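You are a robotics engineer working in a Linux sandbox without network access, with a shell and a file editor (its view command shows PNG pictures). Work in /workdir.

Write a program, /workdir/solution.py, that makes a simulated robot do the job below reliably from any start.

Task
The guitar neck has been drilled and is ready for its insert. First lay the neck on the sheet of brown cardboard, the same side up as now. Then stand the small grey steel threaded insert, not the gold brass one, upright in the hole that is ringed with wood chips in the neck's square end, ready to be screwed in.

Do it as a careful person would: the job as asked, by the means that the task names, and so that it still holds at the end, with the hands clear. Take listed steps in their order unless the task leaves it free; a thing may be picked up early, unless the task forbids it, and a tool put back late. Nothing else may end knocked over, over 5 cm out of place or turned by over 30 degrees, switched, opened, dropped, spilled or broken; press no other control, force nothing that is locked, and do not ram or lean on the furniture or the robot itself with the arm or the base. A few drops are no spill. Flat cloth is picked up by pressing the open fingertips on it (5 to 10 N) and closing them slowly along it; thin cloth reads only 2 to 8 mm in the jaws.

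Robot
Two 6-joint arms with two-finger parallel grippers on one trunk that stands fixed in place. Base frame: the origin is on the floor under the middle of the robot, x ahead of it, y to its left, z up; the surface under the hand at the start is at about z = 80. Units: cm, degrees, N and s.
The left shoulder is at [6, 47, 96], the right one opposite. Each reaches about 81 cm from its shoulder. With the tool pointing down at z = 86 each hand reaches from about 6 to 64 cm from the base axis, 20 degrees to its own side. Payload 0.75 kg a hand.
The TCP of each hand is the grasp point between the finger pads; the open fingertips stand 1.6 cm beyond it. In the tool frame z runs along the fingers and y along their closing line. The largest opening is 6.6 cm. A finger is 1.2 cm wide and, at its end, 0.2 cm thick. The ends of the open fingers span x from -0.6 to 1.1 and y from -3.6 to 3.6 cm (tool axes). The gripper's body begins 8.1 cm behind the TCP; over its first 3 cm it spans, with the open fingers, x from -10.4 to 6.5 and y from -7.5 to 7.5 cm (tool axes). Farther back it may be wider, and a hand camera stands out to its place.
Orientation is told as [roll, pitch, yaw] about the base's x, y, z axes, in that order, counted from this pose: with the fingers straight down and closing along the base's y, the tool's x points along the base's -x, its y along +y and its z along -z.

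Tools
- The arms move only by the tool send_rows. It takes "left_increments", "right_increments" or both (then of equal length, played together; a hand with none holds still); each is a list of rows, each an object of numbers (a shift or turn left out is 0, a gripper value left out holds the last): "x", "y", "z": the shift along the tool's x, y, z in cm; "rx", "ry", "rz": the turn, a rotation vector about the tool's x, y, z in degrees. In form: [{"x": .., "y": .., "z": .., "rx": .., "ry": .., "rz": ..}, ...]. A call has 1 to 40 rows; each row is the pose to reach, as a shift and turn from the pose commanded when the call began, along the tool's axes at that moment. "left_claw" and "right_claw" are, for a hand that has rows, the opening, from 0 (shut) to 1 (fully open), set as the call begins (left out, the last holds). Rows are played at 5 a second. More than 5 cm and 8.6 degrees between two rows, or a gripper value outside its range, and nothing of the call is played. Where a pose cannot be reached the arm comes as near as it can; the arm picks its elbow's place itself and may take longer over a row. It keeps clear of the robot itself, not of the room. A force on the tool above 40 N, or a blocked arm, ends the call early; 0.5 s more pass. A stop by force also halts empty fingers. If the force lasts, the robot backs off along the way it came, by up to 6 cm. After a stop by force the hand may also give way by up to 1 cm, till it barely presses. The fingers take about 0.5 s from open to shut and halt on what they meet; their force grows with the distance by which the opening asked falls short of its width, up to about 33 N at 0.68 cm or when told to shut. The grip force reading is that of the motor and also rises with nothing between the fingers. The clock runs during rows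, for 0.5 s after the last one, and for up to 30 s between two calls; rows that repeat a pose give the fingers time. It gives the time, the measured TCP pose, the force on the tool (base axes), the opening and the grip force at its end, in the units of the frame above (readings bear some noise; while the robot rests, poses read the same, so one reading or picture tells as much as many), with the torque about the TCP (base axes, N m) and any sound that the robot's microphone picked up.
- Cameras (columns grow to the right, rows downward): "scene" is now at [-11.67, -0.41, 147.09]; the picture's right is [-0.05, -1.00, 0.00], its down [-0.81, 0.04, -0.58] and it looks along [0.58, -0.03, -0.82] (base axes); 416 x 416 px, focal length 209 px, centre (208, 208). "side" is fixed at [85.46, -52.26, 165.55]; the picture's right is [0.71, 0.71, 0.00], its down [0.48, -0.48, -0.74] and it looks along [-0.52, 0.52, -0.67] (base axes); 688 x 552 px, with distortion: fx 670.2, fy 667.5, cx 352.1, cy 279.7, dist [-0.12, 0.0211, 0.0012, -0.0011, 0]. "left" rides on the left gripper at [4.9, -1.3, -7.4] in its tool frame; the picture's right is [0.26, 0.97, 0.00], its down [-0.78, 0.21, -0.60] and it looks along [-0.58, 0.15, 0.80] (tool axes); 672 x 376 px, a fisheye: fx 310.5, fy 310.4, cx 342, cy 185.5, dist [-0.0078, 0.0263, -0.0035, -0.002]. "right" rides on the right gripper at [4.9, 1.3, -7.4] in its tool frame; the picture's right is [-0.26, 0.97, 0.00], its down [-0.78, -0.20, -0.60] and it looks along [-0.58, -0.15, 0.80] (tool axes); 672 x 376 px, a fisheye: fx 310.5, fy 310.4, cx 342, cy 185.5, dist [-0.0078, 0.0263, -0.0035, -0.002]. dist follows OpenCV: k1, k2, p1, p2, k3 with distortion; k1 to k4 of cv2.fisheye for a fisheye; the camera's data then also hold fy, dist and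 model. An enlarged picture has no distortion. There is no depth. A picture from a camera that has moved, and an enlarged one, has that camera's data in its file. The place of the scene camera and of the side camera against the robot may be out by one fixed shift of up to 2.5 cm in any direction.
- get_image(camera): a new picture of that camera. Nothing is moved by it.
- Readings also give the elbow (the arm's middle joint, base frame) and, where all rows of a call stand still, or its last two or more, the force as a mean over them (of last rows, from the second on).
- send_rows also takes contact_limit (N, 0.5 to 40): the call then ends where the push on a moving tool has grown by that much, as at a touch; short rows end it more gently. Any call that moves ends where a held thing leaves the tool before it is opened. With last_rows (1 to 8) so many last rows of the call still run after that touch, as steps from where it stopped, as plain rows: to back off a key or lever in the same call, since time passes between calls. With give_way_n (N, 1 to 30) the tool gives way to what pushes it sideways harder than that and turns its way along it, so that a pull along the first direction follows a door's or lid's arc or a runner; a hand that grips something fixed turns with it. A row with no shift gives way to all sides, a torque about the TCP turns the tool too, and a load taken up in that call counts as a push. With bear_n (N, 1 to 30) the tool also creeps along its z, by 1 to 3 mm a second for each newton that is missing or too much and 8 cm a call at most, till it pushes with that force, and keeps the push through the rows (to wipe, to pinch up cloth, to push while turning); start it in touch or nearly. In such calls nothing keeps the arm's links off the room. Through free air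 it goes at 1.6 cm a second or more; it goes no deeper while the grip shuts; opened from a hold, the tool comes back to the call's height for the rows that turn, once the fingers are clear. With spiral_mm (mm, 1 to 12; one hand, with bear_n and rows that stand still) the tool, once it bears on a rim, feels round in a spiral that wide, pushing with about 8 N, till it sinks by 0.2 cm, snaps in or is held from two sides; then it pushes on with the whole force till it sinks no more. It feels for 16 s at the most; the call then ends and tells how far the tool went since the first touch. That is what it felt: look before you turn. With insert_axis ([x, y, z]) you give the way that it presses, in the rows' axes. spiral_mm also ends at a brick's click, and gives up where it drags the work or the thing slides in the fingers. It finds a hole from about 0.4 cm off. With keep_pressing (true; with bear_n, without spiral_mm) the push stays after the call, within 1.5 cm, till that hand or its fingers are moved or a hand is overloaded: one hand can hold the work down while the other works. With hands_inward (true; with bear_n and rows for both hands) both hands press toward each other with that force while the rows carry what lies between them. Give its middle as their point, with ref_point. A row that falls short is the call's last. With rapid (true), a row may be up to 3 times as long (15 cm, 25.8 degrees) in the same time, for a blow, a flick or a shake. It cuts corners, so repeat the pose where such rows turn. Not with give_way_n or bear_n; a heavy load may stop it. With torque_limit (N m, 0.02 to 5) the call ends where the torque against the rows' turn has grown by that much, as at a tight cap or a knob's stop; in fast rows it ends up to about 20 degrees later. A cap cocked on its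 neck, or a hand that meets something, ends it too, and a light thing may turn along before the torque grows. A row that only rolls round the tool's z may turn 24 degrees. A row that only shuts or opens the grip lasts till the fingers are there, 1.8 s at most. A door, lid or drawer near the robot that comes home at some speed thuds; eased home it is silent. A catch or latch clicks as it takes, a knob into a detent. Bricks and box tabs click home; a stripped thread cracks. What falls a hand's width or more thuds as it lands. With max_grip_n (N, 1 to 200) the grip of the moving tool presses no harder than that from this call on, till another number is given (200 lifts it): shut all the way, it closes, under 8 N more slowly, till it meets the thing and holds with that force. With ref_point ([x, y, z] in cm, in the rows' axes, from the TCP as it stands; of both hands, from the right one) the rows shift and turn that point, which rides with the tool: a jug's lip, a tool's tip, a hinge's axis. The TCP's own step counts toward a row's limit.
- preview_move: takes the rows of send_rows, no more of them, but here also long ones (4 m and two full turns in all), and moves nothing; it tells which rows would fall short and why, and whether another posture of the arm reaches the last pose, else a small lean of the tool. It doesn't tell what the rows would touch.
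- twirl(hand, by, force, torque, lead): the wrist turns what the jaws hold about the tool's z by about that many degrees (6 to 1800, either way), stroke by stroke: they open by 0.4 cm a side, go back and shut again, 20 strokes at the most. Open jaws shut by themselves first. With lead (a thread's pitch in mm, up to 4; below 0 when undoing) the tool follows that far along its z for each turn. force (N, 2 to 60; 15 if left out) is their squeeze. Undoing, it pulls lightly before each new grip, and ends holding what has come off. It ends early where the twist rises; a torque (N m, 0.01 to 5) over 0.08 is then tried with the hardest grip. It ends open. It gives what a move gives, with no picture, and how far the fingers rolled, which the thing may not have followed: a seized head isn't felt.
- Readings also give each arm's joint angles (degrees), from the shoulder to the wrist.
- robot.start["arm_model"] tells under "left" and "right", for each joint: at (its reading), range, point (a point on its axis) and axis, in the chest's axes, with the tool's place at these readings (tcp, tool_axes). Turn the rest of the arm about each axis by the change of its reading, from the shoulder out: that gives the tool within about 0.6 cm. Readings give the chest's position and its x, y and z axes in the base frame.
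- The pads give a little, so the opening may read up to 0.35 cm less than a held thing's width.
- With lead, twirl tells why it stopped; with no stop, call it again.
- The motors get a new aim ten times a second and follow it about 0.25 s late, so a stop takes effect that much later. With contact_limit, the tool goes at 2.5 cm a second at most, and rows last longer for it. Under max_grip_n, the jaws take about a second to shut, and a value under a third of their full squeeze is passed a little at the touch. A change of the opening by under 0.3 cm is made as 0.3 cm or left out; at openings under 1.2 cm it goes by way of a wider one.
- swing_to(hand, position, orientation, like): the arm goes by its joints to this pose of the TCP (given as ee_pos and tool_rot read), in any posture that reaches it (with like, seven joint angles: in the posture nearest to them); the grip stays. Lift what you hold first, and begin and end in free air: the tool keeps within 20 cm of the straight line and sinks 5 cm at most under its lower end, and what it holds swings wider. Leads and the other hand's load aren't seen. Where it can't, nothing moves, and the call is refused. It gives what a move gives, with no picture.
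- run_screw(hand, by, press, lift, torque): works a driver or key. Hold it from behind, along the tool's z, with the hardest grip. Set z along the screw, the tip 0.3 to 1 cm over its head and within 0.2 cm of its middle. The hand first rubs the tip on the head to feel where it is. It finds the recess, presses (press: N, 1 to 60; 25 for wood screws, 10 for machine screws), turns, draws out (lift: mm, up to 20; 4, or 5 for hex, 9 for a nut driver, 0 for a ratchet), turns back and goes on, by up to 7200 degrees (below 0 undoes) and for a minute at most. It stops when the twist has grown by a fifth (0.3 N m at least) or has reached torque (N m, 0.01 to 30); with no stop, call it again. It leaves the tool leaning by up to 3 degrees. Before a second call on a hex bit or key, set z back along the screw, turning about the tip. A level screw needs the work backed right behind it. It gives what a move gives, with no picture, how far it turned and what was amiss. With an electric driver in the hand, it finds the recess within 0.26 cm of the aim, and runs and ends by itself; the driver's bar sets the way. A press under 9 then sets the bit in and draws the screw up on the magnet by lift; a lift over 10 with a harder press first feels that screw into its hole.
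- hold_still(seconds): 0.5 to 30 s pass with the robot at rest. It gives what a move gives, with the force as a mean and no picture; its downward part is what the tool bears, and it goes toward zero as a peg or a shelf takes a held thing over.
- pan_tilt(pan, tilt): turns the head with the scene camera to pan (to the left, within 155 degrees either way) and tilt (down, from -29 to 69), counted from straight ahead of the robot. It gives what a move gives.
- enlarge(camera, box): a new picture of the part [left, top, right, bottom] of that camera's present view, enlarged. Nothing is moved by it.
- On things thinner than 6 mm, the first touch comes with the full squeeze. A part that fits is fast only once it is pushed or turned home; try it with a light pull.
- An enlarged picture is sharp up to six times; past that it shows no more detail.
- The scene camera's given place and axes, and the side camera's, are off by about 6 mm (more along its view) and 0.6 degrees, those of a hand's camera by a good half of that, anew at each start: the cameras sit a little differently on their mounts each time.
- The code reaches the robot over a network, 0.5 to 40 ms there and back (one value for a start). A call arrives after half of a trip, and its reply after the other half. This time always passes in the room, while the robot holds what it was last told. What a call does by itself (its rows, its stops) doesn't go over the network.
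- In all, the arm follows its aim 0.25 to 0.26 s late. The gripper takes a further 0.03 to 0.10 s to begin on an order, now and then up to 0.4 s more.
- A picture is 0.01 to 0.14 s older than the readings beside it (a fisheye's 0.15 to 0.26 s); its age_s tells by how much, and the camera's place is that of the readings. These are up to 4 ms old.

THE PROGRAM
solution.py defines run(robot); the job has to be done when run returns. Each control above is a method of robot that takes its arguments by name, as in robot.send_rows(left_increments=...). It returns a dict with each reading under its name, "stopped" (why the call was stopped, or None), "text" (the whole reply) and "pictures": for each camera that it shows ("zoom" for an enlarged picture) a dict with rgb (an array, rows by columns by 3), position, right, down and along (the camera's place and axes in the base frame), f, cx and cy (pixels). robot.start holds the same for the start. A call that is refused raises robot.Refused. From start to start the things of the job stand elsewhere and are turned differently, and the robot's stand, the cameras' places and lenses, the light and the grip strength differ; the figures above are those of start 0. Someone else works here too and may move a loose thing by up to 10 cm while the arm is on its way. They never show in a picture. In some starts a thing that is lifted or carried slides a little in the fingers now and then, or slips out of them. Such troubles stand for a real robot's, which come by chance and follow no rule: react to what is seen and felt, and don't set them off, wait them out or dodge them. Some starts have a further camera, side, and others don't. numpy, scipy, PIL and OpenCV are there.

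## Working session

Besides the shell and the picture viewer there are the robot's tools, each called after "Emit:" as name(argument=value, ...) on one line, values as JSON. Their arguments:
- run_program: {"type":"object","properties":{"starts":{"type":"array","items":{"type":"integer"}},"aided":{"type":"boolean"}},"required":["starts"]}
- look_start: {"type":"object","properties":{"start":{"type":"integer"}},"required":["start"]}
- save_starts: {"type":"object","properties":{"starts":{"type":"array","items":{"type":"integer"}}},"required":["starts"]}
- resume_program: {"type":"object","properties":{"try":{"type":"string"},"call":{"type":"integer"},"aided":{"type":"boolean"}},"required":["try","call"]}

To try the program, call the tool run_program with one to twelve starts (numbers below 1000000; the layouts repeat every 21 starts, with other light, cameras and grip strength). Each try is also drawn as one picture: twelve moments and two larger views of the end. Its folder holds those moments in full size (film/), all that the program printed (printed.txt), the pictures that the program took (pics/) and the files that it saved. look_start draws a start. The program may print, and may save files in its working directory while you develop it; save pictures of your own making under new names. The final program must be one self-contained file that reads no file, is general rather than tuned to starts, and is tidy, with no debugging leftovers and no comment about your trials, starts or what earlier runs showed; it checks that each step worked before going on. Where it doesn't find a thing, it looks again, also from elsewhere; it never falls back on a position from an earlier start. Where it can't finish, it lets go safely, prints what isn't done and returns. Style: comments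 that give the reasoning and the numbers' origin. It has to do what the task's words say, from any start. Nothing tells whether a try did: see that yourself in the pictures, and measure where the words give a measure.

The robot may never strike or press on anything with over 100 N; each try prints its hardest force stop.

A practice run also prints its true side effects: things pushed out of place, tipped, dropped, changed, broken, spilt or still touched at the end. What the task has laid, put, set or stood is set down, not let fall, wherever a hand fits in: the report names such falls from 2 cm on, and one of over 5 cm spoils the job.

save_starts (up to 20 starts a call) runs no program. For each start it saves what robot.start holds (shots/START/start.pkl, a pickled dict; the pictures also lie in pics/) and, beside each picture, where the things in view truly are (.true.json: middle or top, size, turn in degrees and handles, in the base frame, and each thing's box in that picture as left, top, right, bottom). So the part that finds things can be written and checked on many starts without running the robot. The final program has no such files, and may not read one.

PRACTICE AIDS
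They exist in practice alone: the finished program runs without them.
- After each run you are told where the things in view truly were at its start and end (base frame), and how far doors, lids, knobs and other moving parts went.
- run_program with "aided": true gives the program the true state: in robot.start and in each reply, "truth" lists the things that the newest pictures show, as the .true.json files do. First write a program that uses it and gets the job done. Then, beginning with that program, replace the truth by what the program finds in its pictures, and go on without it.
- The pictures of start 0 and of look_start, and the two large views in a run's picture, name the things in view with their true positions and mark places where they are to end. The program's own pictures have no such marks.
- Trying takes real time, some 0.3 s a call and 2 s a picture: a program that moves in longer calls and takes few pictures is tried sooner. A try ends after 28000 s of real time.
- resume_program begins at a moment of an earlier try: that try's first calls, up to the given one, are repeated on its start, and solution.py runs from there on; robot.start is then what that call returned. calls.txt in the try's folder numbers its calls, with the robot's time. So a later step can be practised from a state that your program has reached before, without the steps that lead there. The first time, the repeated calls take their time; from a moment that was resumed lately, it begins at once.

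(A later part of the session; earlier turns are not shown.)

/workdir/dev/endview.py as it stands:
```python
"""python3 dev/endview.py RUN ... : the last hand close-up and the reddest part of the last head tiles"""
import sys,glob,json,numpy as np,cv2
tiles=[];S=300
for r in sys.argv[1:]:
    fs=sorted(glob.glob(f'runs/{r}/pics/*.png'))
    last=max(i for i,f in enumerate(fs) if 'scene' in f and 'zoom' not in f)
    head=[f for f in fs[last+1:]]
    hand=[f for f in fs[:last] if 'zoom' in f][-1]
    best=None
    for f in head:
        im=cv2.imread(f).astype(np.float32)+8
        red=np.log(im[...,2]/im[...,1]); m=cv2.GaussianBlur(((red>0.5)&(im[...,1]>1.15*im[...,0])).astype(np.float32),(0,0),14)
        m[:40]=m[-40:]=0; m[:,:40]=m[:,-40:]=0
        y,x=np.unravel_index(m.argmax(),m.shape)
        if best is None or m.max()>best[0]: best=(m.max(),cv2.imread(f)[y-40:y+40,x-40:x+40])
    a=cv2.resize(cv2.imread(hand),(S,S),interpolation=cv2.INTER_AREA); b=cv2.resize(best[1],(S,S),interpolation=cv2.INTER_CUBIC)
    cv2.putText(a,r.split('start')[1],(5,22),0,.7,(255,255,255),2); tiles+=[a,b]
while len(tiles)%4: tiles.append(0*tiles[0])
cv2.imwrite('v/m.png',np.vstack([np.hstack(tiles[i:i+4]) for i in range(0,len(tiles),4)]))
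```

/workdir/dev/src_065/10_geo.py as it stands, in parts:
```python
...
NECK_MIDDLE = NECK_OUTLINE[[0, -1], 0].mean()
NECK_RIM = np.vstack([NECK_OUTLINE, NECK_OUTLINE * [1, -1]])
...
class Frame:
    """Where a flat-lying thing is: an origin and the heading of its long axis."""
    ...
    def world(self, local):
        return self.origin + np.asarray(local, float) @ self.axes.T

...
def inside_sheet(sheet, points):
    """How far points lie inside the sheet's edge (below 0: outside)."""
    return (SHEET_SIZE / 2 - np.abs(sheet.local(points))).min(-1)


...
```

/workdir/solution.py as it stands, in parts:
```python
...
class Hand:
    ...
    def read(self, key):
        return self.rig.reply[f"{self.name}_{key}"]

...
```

Emit:
run_program(starts=[307,308,309,310,311,312,313,314,315,316,317,318])

```text
start 307: the program ran to its end; ended at 208 s after 152 calls; force stops 0; side effects: none; picture: runs/065_start307/film.png
truly, at the start (base frame, cm): guitar neck middle [33.3, -24.7, 81.3], turned -93.0 degrees; cardboard sheet middle [59.5, -3.0, 80.2], turned 92.0 degrees; steel threaded insert middle [50.9, -12.4, 81.0], turned 92.0 degrees; neck heel hole top [34.5, 1.6, 80.9], turned -93.0 degrees; brass threaded insert middle [50.5, -2.4, 81.0], turned 92.0 degrees; right bench drawer middle [47.2, -18.0, 67.8], slid to 0.0 (shut 0.0, open 34.0)
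truly, at the end (base frame, cm): guitar neck middle [56.2, -4.2, 81.7], turned -90.0 degrees; cardboard sheet middle [59.6, -3.0, 80.2], turned 92.0 degrees; steel threaded insert middle [56.2, 22.1, 83.7], turned 124.0 degrees; neck heel hole top [56.2, 22.2, 81.3], turned -90.0 degrees; black neck bolt middle [40.0, 60.0, 83.6], turned -90.0 degrees; mahogany trial block middle [40.0, 60.0, 81.4], turned -90.0 degrees; vise jaw middle [25.8, 78.0, 85.8], slid to 8.0 (shut 0.0, open 9.0); long hex key middle [53.3, 65.0, 81.0], turned -90.0 degrees; vise handle middle [17.1, 78.0, 84.0], turned to 7200.0 degrees (shut 0.0, open 8100.0); plywood board middle [67.6, -60.1, 97.8], turned -90.0 degrees
truly, parts that move: right bench drawer slides from 0 (shut) to 340 (open) mm: 0 at the start, 0 to 0 on the way, 0 at the end; vise jaw slides from 0 (shut) to 90 (open) mm: 80 at the start, 80 to 80 on the way, 80 at the end; vise handle turns from 0 (shut) to 8100 (open) degrees: 7200 at the start, 7200 to 7200 on the way, 7200 at the end; drill press switch turns from -25 (shut) to 25 (open) degrees: -25 at the start, -25 to -25 on the way, -25 at the end; left bench drawer slides from 0 (shut) to 340 (open) mm: 0 at the start, 0 to 0 on the way, 0 at the end; drill press table slides from 0 (shut) to 40 (open) mm: 0 at the start, 0 to 0 on the way, 0 at the end
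Looking again: the steel insert is not where it was expected.

start 308: the program ran to its end; ended at 146 s after 104 calls; force stops 0; side effects: none; picture: runs/065_start308/film.png
truly, at the start (base frame, cm): guitar neck middle [27.5, -6.0, 81.3], turned -96.0 degrees; cardboard sheet middle [54.0, 8.0, 80.2], turned -90.0 degrees; steel threaded insert middle [63.0, 17.0, 81.0], turned -90.0 degrees; neck heel hole top [30.2, 20.2, 80.9], turned -96.0 degrees; brass threaded insert middle [63.0, 7.0, 81.0], turned -90.0 degrees
truly, at the end (base frame, cm): guitar neck middle [45.6, 4.2, 81.7], turned -90.0 degrees; cardboard sheet middle [54.0, 8.0, 80.2], turned -90.0 degrees; steel threaded insert middle [45.5, 30.5, 83.7], turned -85.0 degrees; neck heel hole top [45.5, 30.5, 81.3], turned -90.0 degrees; mahogany trial block middle [35.0, 65.0, 81.4], turned -90.0 degrees; plywood board middle [62.6, -55.1, 97.8], turned -90.0 degrees; long hex key middle [48.3, 70.0, 81.0], turned -90.0 degrees; grip mat middle [63.5, -56.5, 97.2], its own corners [[50.2, -36.0, 97.2], [50.2, -76.1, 97.2], [71.0, -77.3, 97.2], [80.0, -36.0, 97.2]], 100% lying open; drill chuck middle [65.0, -55.0, 118.1], turned to 0.0 degrees (shut 0.0, open 360.0); drill press table middle [64.5, -55.6, 95.4], slid to 0.0 (shut 0.0, open 4.0); quill lock lever middle [63.9, -47.4, 128.0], turned to 70.0 degrees (shut 0.0, open 70.0); drill quill middle [65.0, -55.0, 128.9], slid to 0.0 (shut 0.0, open 6.0)
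truly, parts that move: vise jaw slides from 0 (shut) to 90 (open) mm: 80 at the start, 80 to 80 on the way, 80 at the end; drill chuck turns from 0 (shut) to 360 (open) degrees: 0 at the start, 0 to 0 on the way, 0 at the end; drill press table slides from 0 (shut) to 40 (open) mm: 0 at the start, 0 to 0 on the way, 0 at the end; quill lock lever turns from 0 (shut) to 70 (open) degrees: 70 at the start, 70 to 70 on the way, 70 at the end; drill quill slides from 0 (shut) to 60 (open) mm: 0 at the start, 0 to 0 on the way, 0 at the end

start 309: the program ran to its end; ended at 165 s after 119 calls; force stops 0; side effects: none; picture: runs/065_start309/film.png
truly, at the start (base frame, cm): guitar neck middle [26.8, -19.5, 81.3], turned -95.0 degrees; cardboard sheet middle [54.0, 8.0, 80.2], turned -90.0 degrees; steel threaded insert middle [63.0, 17.0, 81.0], turned -90.0 degrees; neck heel hole top [29.1, 6.8, 80.9], turned -95.0 degrees; brass threaded insert middle [63.0, 7.0, 81.0], turned -90.0 degrees
truly, at the end (base frame, cm): guitar neck middle [44.8, 5.8, 81.7], turned -91.0 degrees; cardboard sheet middle [54.0, 8.0, 80.2], turned -90.0 degrees; steel threaded insert middle [45.2, 32.1, 83.7], turned -81.0 degrees; neck heel hole top [45.2, 32.1, 81.3], turned -91.0 degrees; black neck bolt middle [35.0, 65.0, 83.6], turned -90.0 degrees; mahogany trial block middle [35.0, 65.0, 81.4], turned -90.0 degrees; plywood board middle [62.6, -55.1, 97.8], turned -90.0 degrees; long hex key middle [48.3, 70.0, 81.0], turned -90.0 degrees; grip mat middle [63.5, -56.5, 97.2], its own corners [[50.2, -36.0, 97.2], [50.2, -76.1, 97.2], [71.0, -77.4, 97.2], [80.0, -36.0, 97.2]], 100% lying open; drill chuck middle [65.0, -55.0, 118.1], turned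 to 0.0 degrees (shut 0.0, open 360.0); drill press table middle [64.5, -55.6, 95.4], slid to 0.0 (shut 0.0, open 4.0); quill lock lever middle [63.9, -47.5, 128.0], turned to 70.0 degrees (shut 0.0, open 70.0); vise jaw middle [20.8, 83.0, 85.8], slid to 8.0 (shut 0.0, open 9.0)
truly, parts that move: vise jaw slides from 0 (shut) to 90 (open) mm: 80 at the start, 80 to 80 on the way, 80 at the end; drill press switch turns from -25 (shut) to 25 (open) degrees: -25 at the start, -25 to -25 on the way, -25 at the end; drill chuck turns from 0 (shut) to 360 (open) degrees: 0 at the start, 0 to 0 on the way, 0 at the end; drill press table slides from 0 (shut) to 40 (open) mm: 0 at the start, 0 to 0 on the way, 0 at the end; quill lock lever turns from 0 (shut) to 70 (open) degrees: 70 at the start, 70 to 70 on the way, 70 at the end; drill quill slides from 0 (shut) to 60 (open) mm: 0 at the start, 0 to 0 on the way, 0 at the end
Looking again: the steel insert is not where it was expected.

start 310: the program ran to its end; ended at 176 s after 126 calls; force stops 0; side effects: none; picture: runs/065_start310/film.png
truly, at the start (base frame, cm): guitar neck middle [31.5, -18.4, 81.3], turned -90.0 degrees; cardboard sheet middle [57.7, 6.3, 80.2], turned 90.0 degrees; steel threaded insert middle [48.6, -2.6, 81.0], turned 90.0 degrees; neck heel hole top [31.5, 8.0, 80.9], turned -90.0 degrees; brass threaded insert middle [48.7, 7.4, 81.0], turned 90.0 degrees
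truly, at the end (base frame, cm): guitar neck middle [54.8, 1.6, 81.7], turned -95.0 degrees; cardboard sheet middle [57.7, 6.3, 80.2], turned 90.0 degrees; steel threaded insert middle [56.8, 27.8, 83.7], turned 110.0 degrees; neck heel hole top [56.8, 27.8, 81.3], turned -95.0 degrees; black neck bolt middle [35.0, 65.0, 83.6], turned -90.0 degrees; mahogany trial block middle [35.0, 65.0, 81.4], turned -90.0 degrees; plywood board middle [62.6, -55.1, 97.8], turned -90.0 degrees; grip mat middle [63.5, -56.5, 97.2], its own corners [[50.2, -36.0, 97.2], [50.2, -76.1, 97.2], [71.0, -77.4, 97.2], [80.0, -36.0, 97.2]], 100% lying open; drill chuck middle [65.0, -55.0, 118.1], turned to 0.0 degrees (shut 0.0, open 360.0); long hex key middle [48.3, 70.0, 81.0], turned -90.0 degrees; drill press table middle [64.5, -55.6, 95.4], slid to 0.0 (shut 0.0, open 4.0); quill lock lever middle [63.9, -47.5, 128.0], turned to 70.0 degrees (shut 0.0, open 70.0); vise jaw middle [20.8, 83.0, 85.8], slid to 8.0 (shut 0.0, open 9.0)
truly, parts that move: vise jaw slides from 0 (shut) to 90 (open) mm: 80 at the start, 80 to 80 on the way, 80 at the end; drill press switch turns from -25 (shut) to 25 (open) degrees: -25 at the start, -25 to -25 on the way, -25 at the end; drill chuck turns from 0 (shut) to 360 (open) degrees: 0 at the start, 0 to 0 on the way, 0 at the end; drill press table slides from 0 (shut) to 40 (open) mm: 0 at the start, 0 to 0 on the way, 0 at the end; quill lock lever turns from 0 (shut) to 70 (open) degrees: 70 at the start, 70 to 70 on the way, 70 at the end; drill quill slides from 0 (shut) to 60 (open) mm: 0 at the start, 0 to 0 on the way, 0 at the end
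Looking again: the steel insert is not where it was expected.

start 311: the program ran to its end; ended at 213 s after 155 calls; force stops 0; side effects: none; picture: runs/065_start311/film.png
truly, at the start (base frame, cm): guitar neck middle [28.1, 20.2, 81.3], turned 96.0 degrees; cardboard sheet middle [57.8, 0.4, 80.2], turned -84.0 degrees; steel threaded insert middle [65.8, 10.3, 81.0], turned -84.0 degrees; neck heel hole top [30.8, -6.0, 80.9], turned 96.0 degrees; right bench drawer middle [42.2, -18.0, 67.8], slid to 0.0 (shut 0.0, open 34.0); brass threaded insert middle [66.9, 0.3, 81.0], turned -84.0 degrees
truly, at the end (base frame, cm): guitar neck middle [49.1, 4.3, 81.7], turned 102.0 degrees; cardboard sheet middle [57.8, 0.4, 80.2], turned -84.0 degrees; steel threaded insert middle [54.7, -21.4, 83.7], turned -114.0 degrees; neck heel hole top [54.7, -21.5, 81.3], turned 102.0 degrees; black neck bolt middle [35.0, 60.0, 83.6], turned -90.0 degrees; mahogany trial block middle [35.0, 60.0, 81.4], turned -90.0 degrees; long hex key middle [48.3, 65.0, 81.0], turned -90.0 degrees; vise jaw middle [20.8, 78.0, 85.8], slid to 8.0 (shut 0.0, open 9.0); plywood board middle [62.6, -60.1, 97.8], turned -90.0 degrees; grip mat middle [63.5, -61.5, 97.2], its own corners [[50.2, -41.0, 97.2], [50.2, -81.1, 97.2], [71.0, -82.4, 97.2], [80.0, -41.0, 97.2]], 100% lying open; drill chuck middle [65.0, -60.0, 118.1], turned to 0.0 degrees (shut 0.0, open 360.0); quill lock lever middle [63.9, -52.5, 128.0], turned to 70.0 degrees (shut 0.0, open 70.0); drill press table middle [64.5, -60.6, 95.4], slid to 0.0 (shut 0.0, open 4.0); vise handle middle [12.1, 78.0, 84.0], turned to 7200.0 degrees (shut 0.0, open 8100.0); drill quill middle [65.0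, -60.0, 128.9], slid to 0.0 (shut 0.0, open 6.0)
truly, parts that move: right bench drawer slides from 0 (shut) to 340 (open) mm: 0 at the start, 0 to 0 on the way, 0 at the end; vise jaw slides from 0 (shut) to 90 (open) mm: 80 at the start, 80 to 80 on the way, 80 at the end; vise handle turns from 0 (shut) to 8100 (open) degrees: 7200 at the start, 7200 to 7200 on the way, 7200 at the end; drill chuck turns from 0 (shut) to 360 (open) degrees: 0 at the start, 0 to 0 on the way, 0 at the end; quill lock lever turns from 0 (shut) to 70 (open) degrees: 70 at the start, 70 to 70 on the way, 70 at the end; drill press table slides from 0 (shut) to 40 (open) mm: 0 at the start, 0 to 0 on the way, 0 at the end; drill quill slides from 0 (shut) to 60 (open) mm: 0 at the start, 0 to 0 on the way, 0 at the end; left bench drawer slides from 0 (shut) to 340 (open) mm: 0 at the start, 0 to 0 on the way, 0 at the end
Looking again: the steel insert is not where it was expected.

start 312: the program ran to its end; ended at 242 s after 171 calls; force stops 0; side effects: none; picture: runs/065_start312/film.png
truly, at the start (base frame, cm): guitar neck middle [32.8, 24.7, 81.3], turned 83.0 degrees; cardboard sheet middle [61.4, 6.2, 80.2], turned -91.0 degrees; steel threaded insert middle [70.6, 15.0, 81.0], turned -91.0 degrees; neck heel hole top [29.7, -1.5, 80.9], turned 83.0 degrees; left bench drawer middle [42.2, 45.0, 67.8], slid to 0.0 (shut 0.0, open 34.0); black neck bolt middle [35.0, 65.0, 83.6], turned -90.0 degrees; right bench drawer middle [42.2, -13.0, 67.8], slid to 0.0 (shut 0.0, open 34.0); mahogany trial block middle [35.0, 65.0, 81.4], turned -90.0 degrees; brass threaded insert middle [70.4, 5.0, 81.0], turned -91.0 degrees; long hex key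 middle [48.3, 70.0, 81.0], turned -90.0 degrees
truly, at the end (base frame, cm): guitar neck middle [52.6, 10.8, 81.7], turned 83.0 degrees; cardboard sheet middle [61.4, 6.2, 80.2], turned -91.0 degrees; steel threaded insert middle [49.4, -15.4, 83.7], turned 176.0 degrees; neck heel hole top [49.4, -15.4, 81.3], turned 83.0 degrees; black neck bolt middle [35.0, 65.0, 83.6], turned -90.0 degrees; mahogany trial block middle [35.0, 65.0, 81.4], turned -90.0 degrees; plywood board middle [62.6, -55.1, 97.8], turned -90.0 degrees; grip mat middle [63.5, -56.5, 97.2], its own corners [[50.2, -36.0, 97.2], [50.2, -76.1, 97.2], [71.0, -77.4, 97.2], [80.0, -36.0, 97.2]], 100% lying open; drill chuck middle [65.0, -55.0, 118.1], turned to 0.0 degrees (shut 0.0, open 360.0); long hex key middle [48.3, 70.0, 81.0], turned -90.0 degrees; drill press table middle [64.5, -55.6, 95.4], slid to 0.0 (shut 0.0, open 4.0); quill lock lever middle [63.9, -47.5, 128.0], turned to 70.0 degrees (shut 0.0, open 70.0); vise jaw middle [20.8, 83.0, 85.8], slid to 8.0 (shut 0.0, open 9.0); drill quill middle [65.0, -55.0, 128.9], slid to 0.0 (shut 0.0, open 6.0)
truly, parts that move: left bench drawer slides from 0 (shut) to 340 (open) mm: 0 at the start, 0 to 0 on the way, 0 at the end; right bench drawer slides from 0 (shut) to 340 (open) mm: 0 at the start, 0 to 0 on the way, 0 at the end; vise jaw slides from 0 (shut) to 90 (open) mm: 80 at the start, 80 to 80 on the way, 80 at the end; drill chuck turns from 0 (shut) to 360 (open) degrees: 0 at the start, 0 to 0 on the way, 0 at the end; drill press table slides from 0 (shut) to 40 (open) mm: 0 at the start, 0 to 0 on the way, 0 at the end; quill lock lever turns from 0 (shut) to 70 (open) degrees: 70 at the start, 70 to 70 on the way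, 70 at the end; drill press switch turns from -25 (shut) to 25 (open) degrees: -25 at the start, -25 to -25 on the way, -25 at the end; drill quill slides from 0 (shut) to 60 (open) mm: 0 at the start, 0 to 0 on the way, 0 at the end
Looking again: a move was cut short: stopped in row 6 (left hand): the held thing left the tool; the commanded pose is now the measured one.

start 313: the program ran to its end; ended at 143 s after 97 calls; force stops 0; side effects: none; picture: runs/065_start313/film.png
truly, at the start (base frame, cm): guitar neck middle [28.0, -18.7, 81.3], turned -82.0 degrees; cardboard sheet middle [58.7, 6.8, 80.2], turned 88.0 degrees; steel threaded insert middle [49.4, -1.9, 81.0], turned 88.0 degrees; neck heel hole top [24.2, 7.4, 80.9], turned -82.0 degrees; brass threaded insert middle [49.7, 8.1, 81.0], turned 88.0 degrees
truly, at the end (base frame, cm): guitar neck middle [55.1, 3.8, 81.7], turned -96.0 degrees; cardboard sheet middle [58.7, 6.8, 80.2], turned 88.0 degrees; steel threaded insert middle [57.9, 30.0, 83.7], turned 118.0 degrees; neck heel hole top [57.9, 30.0, 81.3], turned -96.0 degrees; black neck bolt middle [35.0, 65.0, 83.6], turned -90.0 degrees; mahogany trial block middle [35.0, 65.0, 81.4], turned -90.0 degrees; drill press switch middle [56.7, -54.3, 133.2], turned to -25.0 degrees (shut -25.0, open 25.0); plywood board middle [62.6, -55.1, 97.8], turned -90.0 degrees; drill chuck middle [65.0, -55.0, 118.1], turned to 0.0 degrees (shut 0.0, open 360.0); grip mat middle [63.5, -56.5, 97.2], its own corners [[50.2, -36.0, 97.2], [50.2, -76.1, 97.2], [71.0, -77.3, 97.2], [80.0, -36.0, 97.2]], 100% lying open; long hex key middle [48.3, 70.0, 81.0], turned -90.0 degrees; drill press table middle [64.5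, -55.6, 95.4], slid to 0.0 (shut 0.0, open 4.0); quill lock lever middle [63.9, -47.4, 128.0], turned to 70.0 degrees (shut 0.0, open 70.0); drill quill middle [65.0, -55.0, 128.9], slid to 0.0 (shut 0.0, open 6.0); vise jaw middle [20.8, 83.0, 85.8], slid to 8.0 (shut 0.0, open 9.0)
truly, parts that move: vise jaw slides from 0 (shut) to 90 (open) mm: 80 at the start, 80 to 80 on the way, 80 at the end; drill chuck turns from 0 (shut) to 360 (open) degrees: 0 at the start, 0 to 0 on the way, 0 at the end; drill press table slides from 0 (shut) to 40 (open) mm: 0 at the start, 0 to 0 on the way, 0 at the end; quill lock lever turns from 0 (shut) to 70 (open) degrees: 70 at the start, 70 to 70 on the way, 70 at the end; drill quill slides from 0 (shut) to 60 (open) mm: 0 at the start, 0 to 0 on the way, 0 at the end; drill press switch turns from -25 (shut) to 25 (open) degrees: -25 at the start, -25 to -25 on the way, -25 at the end; right bench drawer slides from 0 (shut) to 340 (open) mm: 0 at the start, 0 to 0 on the way, 0 at the end

start 314: the program ran to its end; ended at 265 s after 191 calls; force stops 0; side effects: none; picture: runs/065_start314/film.png
truly, at the start (base frame, cm): guitar neck middle [31.5, -18.4, 81.3], turned -90.0 degrees; cardboard sheet middle [59.0, 3.5, 80.2], turned 91.0 degrees; steel threaded insert middle [50.2, -5.7, 81.0], turned 91.0 degrees; neck heel hole top [31.5, 8.0, 80.9], turned -90.0 degrees; brass threaded insert middle [50.0, 4.3, 81.0], turned 91.0 degrees; plywood board middle [62.6, -55.1, 97.8], turned -90.0 degrees; grip mat middle [63.5, -56.5, 97.2], its own corners [[50.2, -36.0, 97.2], [50.2, -76.1, 97.2], [71.0, -77.4, 97.2], [80.0, -36.0, 97.2]], 100% lying open; drill press table middle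 [64.5, -55.6, 95.4], slid to 0.0 (shut 0.0, open 4.0); quill lock lever middle [63.9, -47.5, 128.0], turned to 70.0 degrees (shut 0.0, open 70.0); drill chuck middle [65.0, -55.0, 118.1], turned to 0.0 degrees (shut 0.0, open 360.0)
truly, at the end (base frame, cm): guitar neck middle [56.2, 1.2, 81.7], turned -93.0 degrees; cardboard sheet middle [59.0, 3.5, 80.2], turned 91.0 degrees; steel threaded insert middle [57.5, 27.5, 83.7], turned 124.0 degrees; neck heel hole top [57.5, 27.5, 81.3], turned -93.0 degrees; mahogany trial block middle [35.0, 65.0, 81.4], turned -90.0 degrees; plywood board middle [62.6, -55.1, 97.8], turned -90.0 degrees; drill press switch middle [56.6, -54.3, 133.2], turned to -25.0 degrees (shut -25.0, open 25.0); long hex key middle [48.3, 70.0, 81.0], turned -90.0 degrees; grip mat middle [63.5, -56.5, 97.2], its own corners [[50.2, -36.0, 97.2], [50.2, -76.1, 97.2], [71.0, -77.4, 97.2], [80.0, -36.0, 97.2]], 100% lying open; drill chuck middle [65.0, -55.0, 118.1], turned to 0.0 degrees (shut 0.0, open 360.0); drill press table middle [64.5, -55.6, 95.4], slid to 0.0 (shut 0.0, open 4.0); quill lock lever middle [63.9, -47.5, 128.0], turned to 70.0 degrees (shut 0.0, open 70.0); drill quill middle [65.0, -55.0, 128.9], slid to 0.0 (shut 0.0, open 6.0)
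truly, parts that move: drill press table slides from 0 (shut) to 40 (open) mm: 0 at the start, 0 to 0 on the way, 0 at the end; quill lock lever turns from 0 (shut) to 70 (open) degrees: 70 at the start, 70 to 70 on the way, 70 at the end; drill chuck turns from 0 (shut) to 360 (open) degrees: 0 at the start, 0 to 0 on the way, 0 at the end; vise jaw slides from 0 (shut) to 90 (open) mm: 80 at the start, 80 to 80 on the way, 80 at the end; drill press switch turns from -25 (shut) to 25 (open) degrees: -25 at the start, -25 to -25 on the way, -25 at the end; drill quill slides from 0 (shut) to 60 (open) mm: 0 at the start, 0 to 0 on the way, 0 at the end
Looking again: a move was cut short: stopped in row 9 (right hand): the held thing left the tool; the commanded pose is now the measured one.
Looking again: the steel insert is not where it was expected.

start 315: the program ran to its end; ended at 185 s after 132 calls; force stops 0; side effects: none; picture: runs/065_start315/film.png
truly, at the start (base frame, cm): guitar neck middle [26.2, -9.5, 81.3], turned -92.0 degrees; cardboard sheet middle [58.2, 0.2, 80.2], turned 88.0 degrees; steel threaded insert middle [49.0, -8.6, 81.0], turned 88.0 degrees; neck heel hole top [27.3, 16.8, 80.9], turned -92.0 degrees; brass threaded insert middle [49.2, 1.4, 81.0], turned 88.0 degrees
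truly, at the end (base frame, cm): guitar neck middle [54.7, -3.6, 81.7], turned -91.0 degrees; cardboard sheet middle [58.2, 0.2, 80.2], turned 88.0 degrees; steel threaded insert middle [55.2, 22.7, 83.7], turned 112.0 degrees; neck heel hole top [55.2, 22.7, 81.3], turned -91.0 degrees; mahogany trial block middle [35.0, 65.0, 81.4], turned -90.0 degrees; plywood board middle [62.6, -55.1, 97.8], turned -90.0 degrees; drill press switch middle [56.6, -54.3, 133.2], turned to -25.0 degrees (shut -25.0, open 25.0); grip mat middle [63.5, -56.5, 97.2], its own corners [[50.2, -36.0, 97.2], [50.2, -76.1, 97.2], [71.0, -77.4, 97.2], [80.0, -36.0, 97.2]], 100% lying open; long hex key middle [48.3, 70.0, 81.0], turned -90.0 degrees; drill chuck middle [65.0, -55.0, 118.1], turned to 0.0 degrees (shut 0.0, open 360.0); drill press table middle [64.5, -55.6, 95.4], slid to 0.0 (shut 0.0, open 4.0); quill lock lever middle [63.9, -47.5, 128.0], turned to 70.0 degrees (shut 0.0, open 70.0); vise jaw middle [20.8, 83.0, 85.8], slid to 8.0 (shut 0.0, open 9.0); drill quill middle [65.0, -55.0, 128.9], slid to 0.0 (shut 0.0, open 6.0)
truly, parts that move: vise jaw slides from 0 (shut) to 90 (open) mm: 80 at the start, 80 to 80 on the way, 80 at the end; drill press switch turns from -25 (shut) to 25 (open) degrees: -25 at the start, -25 to -25 on the way, -25 at the end; drill chuck turns from 0 (shut) to 360 (open) degrees: 0 at the start, 0 to 0 on the way, 0 at the end; drill press table slides from 0 (shut) to 40 (open) mm: 0 at the start, 0 to 0 on the way, 0 at the end; quill lock lever turns from 0 (shut) to 70 (open) degrees: 70 at the start, 70 to 70 on the way, 70 at the end; drill quill slides from 0 (shut) to 60 (open) mm: 0 at the start, 0 to 0 on the way, 0 at the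 end

start 316: the program ran to its end; ended at 239 s after 172 calls; force stops 0; side effects: none; picture: runs/065_start316/film.png
truly, at the start (base frame, cm): guitar neck middle [36.5, -13.4, 81.3], turned -90.0 degrees; cardboard sheet middle [62.2, 8.5, 80.2], turned 91.0 degrees; steel threaded insert middle [53.4, -0.7, 81.0], turned 91.0 degrees; neck heel hole top [36.5, 13.0, 80.9], turned -90.0 degrees; right bench drawer middle [47.2, -8.0, 67.8], slid to 0.0 (shut 0.0, open 34.0); brass threaded insert middle [53.2, 9.3, 81.0], turned 91.0 degrees
truly, at the end (base frame, cm): guitar neck middle [58.4, 3.8, 81.7], turned -93.0 degrees; cardboard sheet middle [62.2, 8.4, 80.2], turned 91.0 degrees; steel threaded insert middle [59.9, 30.1, 83.7], turned 118.0 degrees; neck heel hole top [59.9, 30.1, 81.3], turned -93.0 degrees; black neck bolt middle [40.0, 70.0, 83.6], turned -90.0 degrees; mahogany trial block middle [40.0, 70.0, 81.4], turned -90.0 degrees; plywood board middle [67.6, -50.1, 97.8], turned -90.0 degrees; grip mat middle [68.5, -51.5, 97.2], its own corners [[55.2, -31.0, 97.2], [55.2, -71.1, 97.2], [76.0, -72.4, 97.2], [85.0, -31.0, 97.2]], 100% lying open; drill chuck middle [70.0, -50.0, 118.1], turned to 0.0 degrees (shut 0.0, open 360.0); long hex key middle [53.3, 75.0, 81.0], turned -90.0 degrees; drill press table middle [69.5, -50.7, 95.4], slid to 0.0 (shut 0.0, open 4.0)
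truly, parts that move: right bench drawer slides from 0 (shut) to 340 (open) mm: 0 at the start, 0 to 0 on the way, 0 at the end; drill press switch turns from -25 (shut) to 25 (open) degrees: -25 at the start, -25 to -25 on the way, -25 at the end; drill chuck turns from 0 (shut) to 360 (open) degrees: 0 at the start, 0 to 0 on the way, 0 at the end; drill press table slides from 0 (shut) to 40 (open) mm: 0 at the start, 0 to 0 on the way, 0 at the end; left bench drawer slides from 0 (shut) to 340 (open) mm: 0 at the start, 0 to 0 on the way, 0 at the end
Looking again: a move was cut short: stopped in row 7 (right hand): the held thing left the tool; the commanded pose is now the measured one.

start 317: the program ran to its end; ended at 142 s after 97 calls; force stops 0; side effects: none; picture: runs/065_start317/film.png
truly, at the start (base frame, cm): guitar neck middle [23.9, 39.6, 81.3], turned 89.0 degrees; cardboard sheet middle [55.6, 5.2, 80.2], turned 92.0 degrees; steel threaded insert middle [46.9, -4.1, 81.0], turned 92.0 degrees; neck heel hole top [23.7, 13.3, 80.9], turned 89.0 degrees; brass threaded insert middle [46.6, 5.9, 81.0], turned 92.0 degrees; black neck bolt middle [35.0, 65.0, 83.6], turned -90.0 degrees; mahogany trial block middle [35.0, 65.0, 81.4], turned -90.0 degrees; right bench drawer middle [42.2, -13.0, 67.8], slid to 0.0 (shut 0.0, open 34.0); left bench drawer middle [42.2, 45.0, 67.8], slid to 0.0 (shut 0.0, open 34.0); long hex key middle [48.3, 70.0, 81.0], turned -90.0 degrees
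truly, at the end (base frame, cm): guitar neck middle [55.0, 9.8, 81.7], turned 92.0 degrees; cardboard sheet middle [55.6, 5.2, 80.2], turned 92.0 degrees; steel threaded insert middle [55.9, -16.5, 83.7], turned 78.0 degrees; neck heel hole top [56.0, -16.5, 81.3], turned 92.0 degrees; black neck bolt middle [35.0, 65.0, 83.6], turned -90.0 degrees; mahogany trial block middle [35.0, 65.0, 81.4], turned -90.0 degrees; plywood board middle [62.6, -55.1, 97.8], turned -90.0 degrees; drill press switch middle [56.6, -54.3, 133.2], turned to -25.0 degrees (shut -25.0, open 25.0); grip mat middle [63.5, -56.5, 97.2], its own corners [[50.2, -36.0, 97.2], [50.2, -76.1, 97.2], [71.0, -77.4, 97.2], [80.0, -36.0, 97.2]], 100% lying open; drill chuck middle [65.0, -55.0, 118.1], turned to 0.0 degrees (shut 0.0, open 360.0); long hex key middle [48.3, 70.0, 81.0], turned -90.0 degrees; drill press table middle [64.5, -55.6, 95.4], slid to 0.0 (shut 0.0, open 4.0); quill lock lever middle [63.9, -47.5, 128.0], turned to 70.0 degrees (shut 0.0, open 70.0); drill quill middle [65.0, -55.0, 128.9], slid to 0.0 (shut 0.0, open 6.0); vise jaw middle [20.8, 83.0, 85.8], slid to 8.0 (shut 0.0, open 9.0)
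truly, parts that move: right bench drawer slides from 0 (shut) to 340 (open) mm: 0 at the start, 0 to 0 on the way, 0 at the end; left bench drawer slides from 0 (shut) to 340 (open) mm: 0 at the start, 0 to 0 on the way, 0 at the end; vise jaw slides from 0 (shut) to 90 (open) mm: 80 at the start, 80 to 80 on the way, 80 at the end; drill chuck turns from 0 (shut) to 360 (open) degrees: 0 at the start, 0 to 0 on the way, 0 at the end; drill press table slides from 0 (shut) to 40 (open) mm: 0 at the start, 0 to 0 on the way, 0 at the end; quill lock lever turns from 0 (shut) to 70 (open) degrees: 70 at the start, 70 to 70 on the way, 70 at the end; drill quill slides from 0 (shut) to 60 (open) mm: 0 at the start, 0 to 0 on the way, 0 at the end; drill press switch turns from -25 (shut) to 25 (open) degrees: -25 at the start, -25 to -25 on the way, -25 at the end

start 318: the program ran to its end; ended at 167 s after 117 calls; force stops 0; side effects: none; picture: runs/065_start318/film.png
truly, at the start (base frame, cm): guitar neck middle [31.5, -18.4, 81.3], turned -90.0 degrees; cardboard sheet middle [55.5, 5.5, 80.2], turned 90.0 degrees; steel threaded insert middle [46.5, -3.5, 81.0], turned 90.0 degrees; neck heel hole top [31.5, 8.0, 80.9], turned -90.0 degrees; brass threaded insert middle [46.5, 6.5, 81.0], turned 90.0 degrees
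truly, at the end (base frame, cm): guitar neck middle [51.8, 1.4, 81.7], turned -93.0 degrees; cardboard sheet middle [55.5, 5.5, 80.2], turned 90.0 degrees; steel threaded insert middle [53.0, 27.7, 83.7], turned 126.0 degrees; neck heel hole top [53.0, 27.7, 81.3], turned -93.0 degrees; black neck bolt middle [35.0, 65.0, 83.6], turned -90.0 degrees; mahogany trial block middle [35.0, 65.0, 81.4], turned -90.0 degrees; plywood board middle [62.6, -55.1, 97.8], turned -90.0 degrees; grip mat middle [63.5, -56.5, 97.2], its own corners [[50.2, -36.0, 97.2], [50.2, -76.1, 97.2], [71.0, -77.3, 97.2], [80.0, -36.0, 97.2]], 100% lying open; drill chuck middle [65.0, -55.0, 118.1], turned to 0.0 degrees (shut 0.0, open 360.0); long hex key middle [48.3, 70.0, 81.0], turned -90.0 degrees; drill press table middle [64.5, -55.6, 95.4], slid to 0.0 (shut 0.0, open 4.0); quill lock lever middle [63.9, -47.4, 128.0], turned to 70.0 degrees (shut 0.0, open 70.0); vise jaw middle [20.8, 83.0, 85.8], slid to 8.0 (shut 0.0, open 9.0)
truly, parts that move: vise jaw slides from 0 (shut) to 90 (open) mm: 80 at the start, 80 to 80 on the way, 80 at the end; drill press switch turns from -25 (shut) to 25 (open) degrees: -25 at the start, -25 to -25 on the way, -25 at the end; drill chuck turns from 0 (shut) to 360 (open) degrees: 0 at the start, 0 to 0 on the way, 0 at the end; drill press table slides from 0 (shut) to 40 (open) mm: 0 at the start, 0 to 0 on the way, 0 at the end; quill lock lever turns from 0 (shut) to 70 (open) degrees: 70 at the start, 70 to 70 on the way, 70 at the end; drill quill slides from 0 (shut) to 60 (open) mm: 0 at the start, 0 to 0 on the way, 0 at the end
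Looking again: the steel insert is not where it was expected.
```

```bash
cd /workdir; python3 - <<'E'
import numpy as np
exec(open('src/10_geo.py').read())
R={307:((56.2,-4.2),-90,(59.6,-3.0),92),308:((45.6,4.2),-90,(54,8),-90),309:((44.8,5.8),-91,(54,8),-90),310:((54.8,1.6),-95,(57.7,6.3),90),311:((49.1,4.3),102,(57.8,.4),-84),312:((52.6,10.8),83,(61.4,6.2),-91),313:((55.1,3.8),-96,(58.7,6.8),88),314:((56.2,1.2),-93,(59,3.5),91),315:((54.7,-3.6),-91,(58.2,.2),88),316:((58.4,3.8),-93,(62.2,8.4),91),317:((55,9.8),92,(55.6,5.2),92),318:((51.8,1.4),-93,(55.5,5.5),90)}
for s,(n,ny,c,cy) in R.items():
    f=Frame(n,ny); f=Frame(f.world([-NECK_MIDDLE,0]),ny)
    print(s, round(float(inside_sheet(Frame(c,cy),f.world(NECK_RIM)).min()),1), end=' | ')
E
echo; python3 dev/endview.py $(for s in $(seq 307 318); do echo 065_start$s; done); cmp solution.py dev/final_065.py && echo final; cmp solution.py runs/065_start318/solution.py && echo same_as_tried
```

```text
307 5.9 | 308 3.1 | 309 4.1 | 310 2.3 | 311 2.2 | 312 2.3 | 313 3.8 | 314 4.7 | 315 3.0 | 316 2.4 | 317 2.3 | 318 2.8 | 
final
same_as_tried
```

View /workdir/v/m.png

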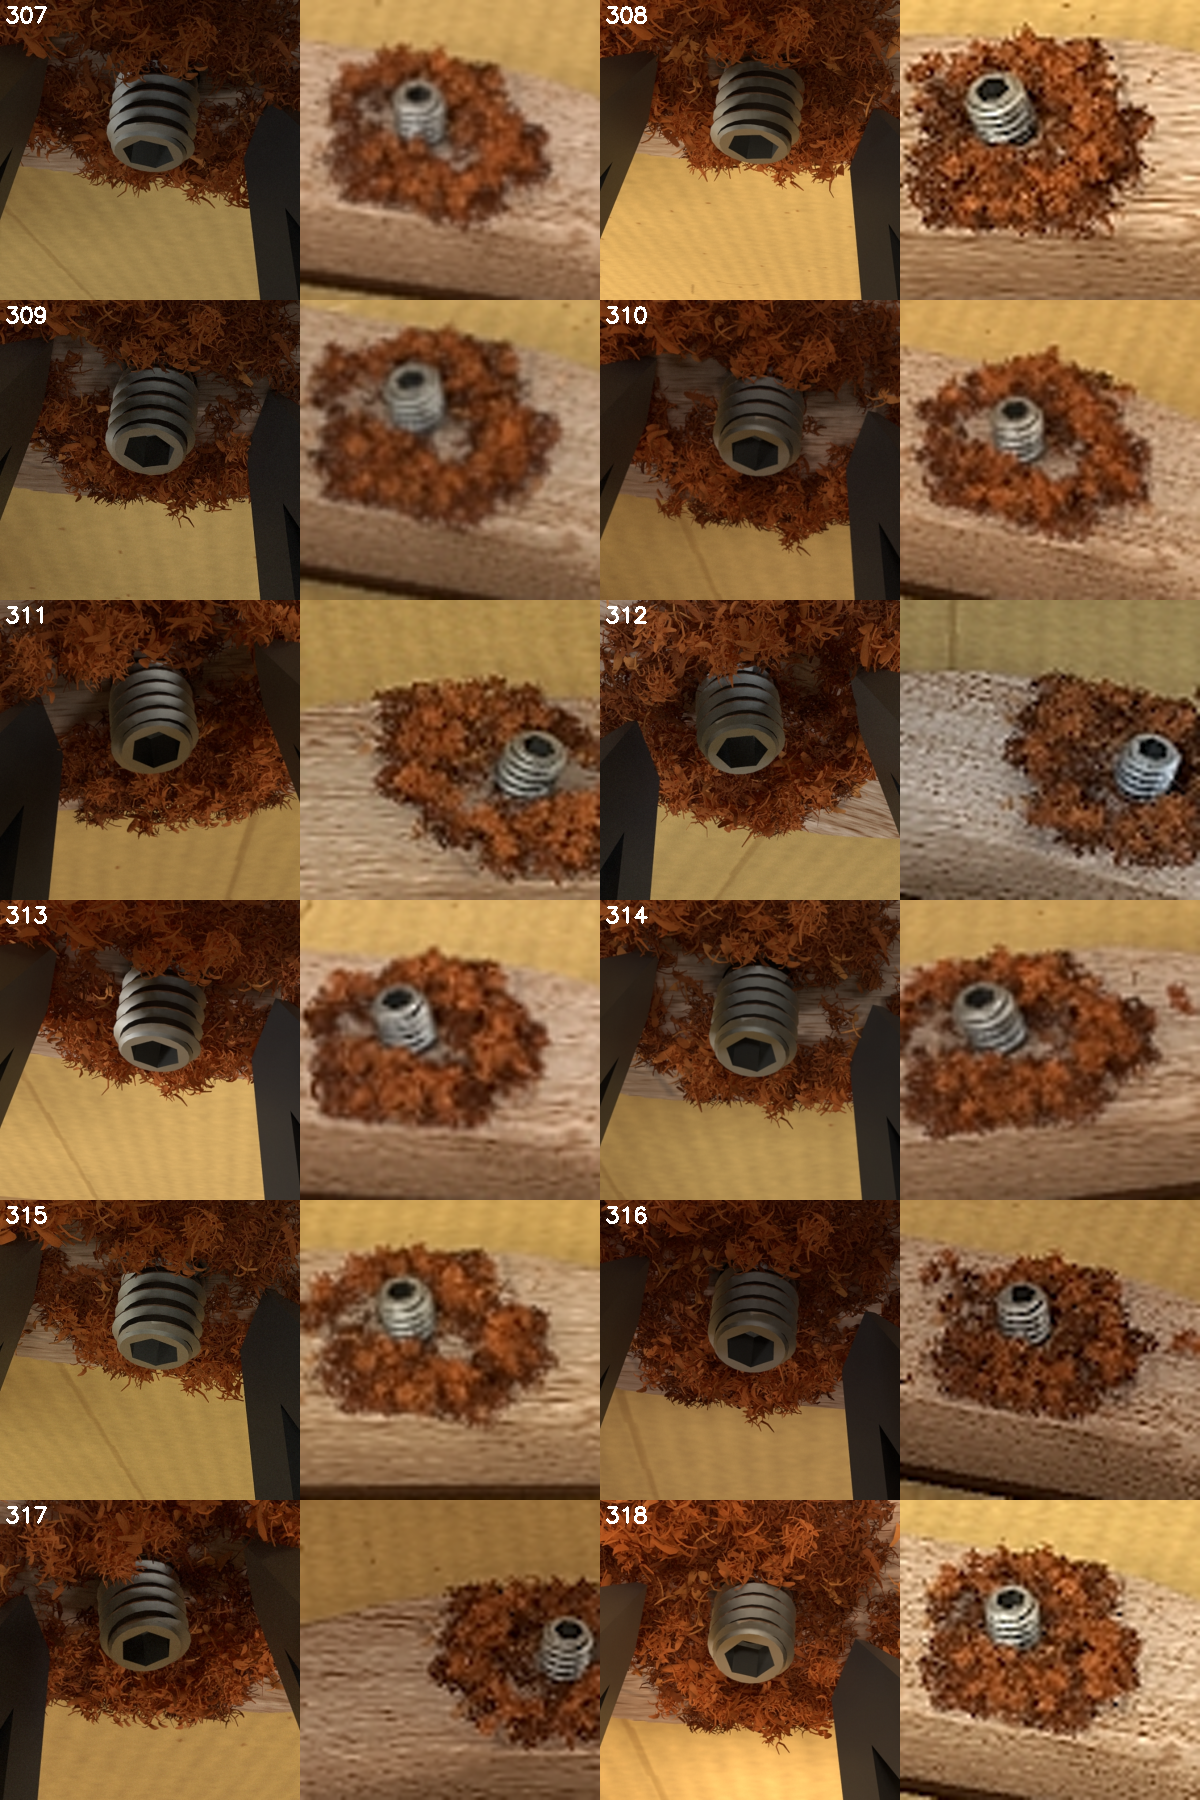

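View /workdir/runs/065_start316/film.png

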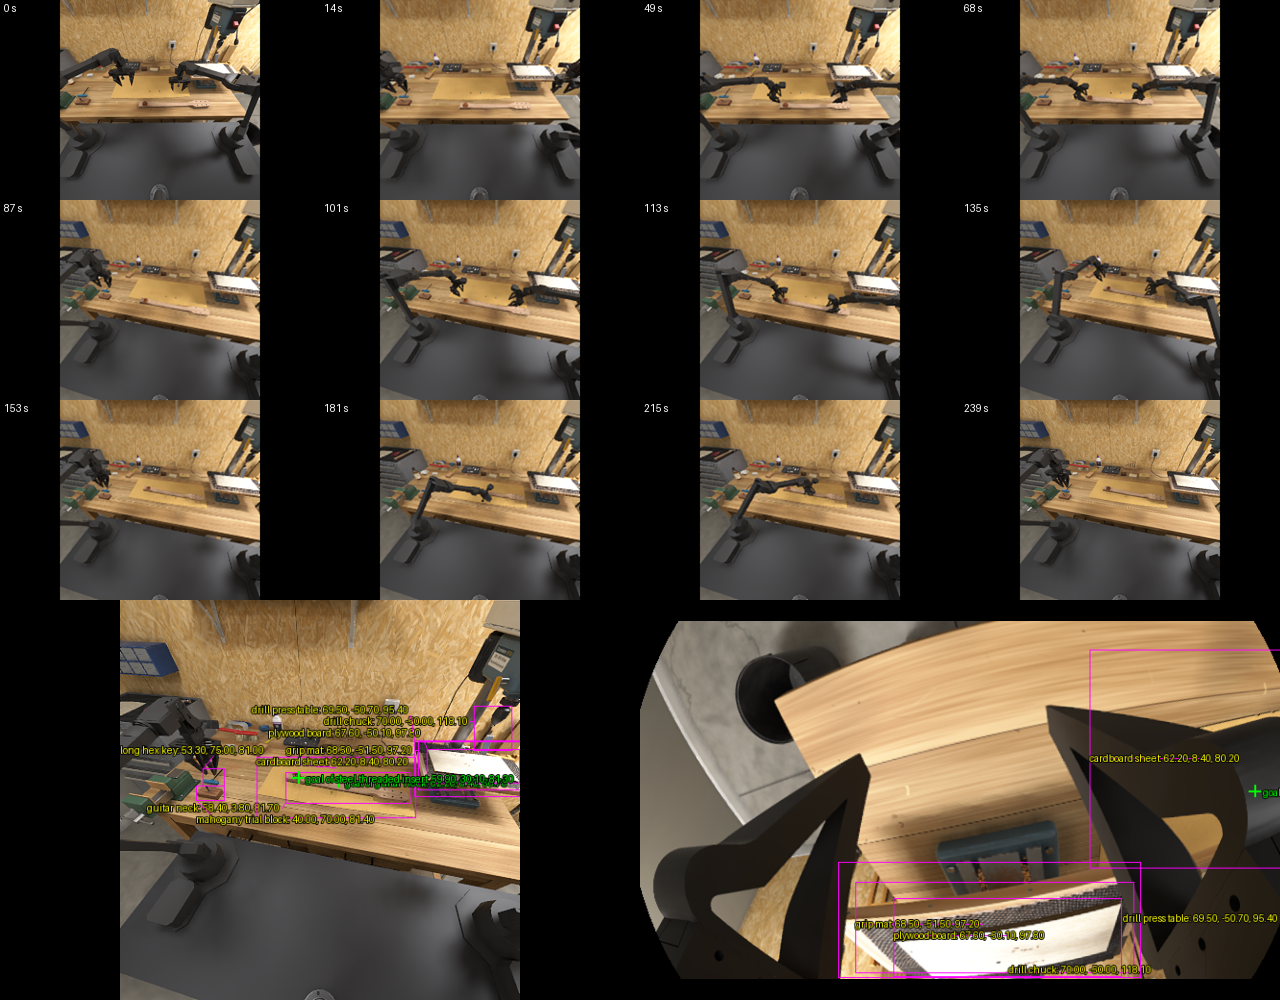

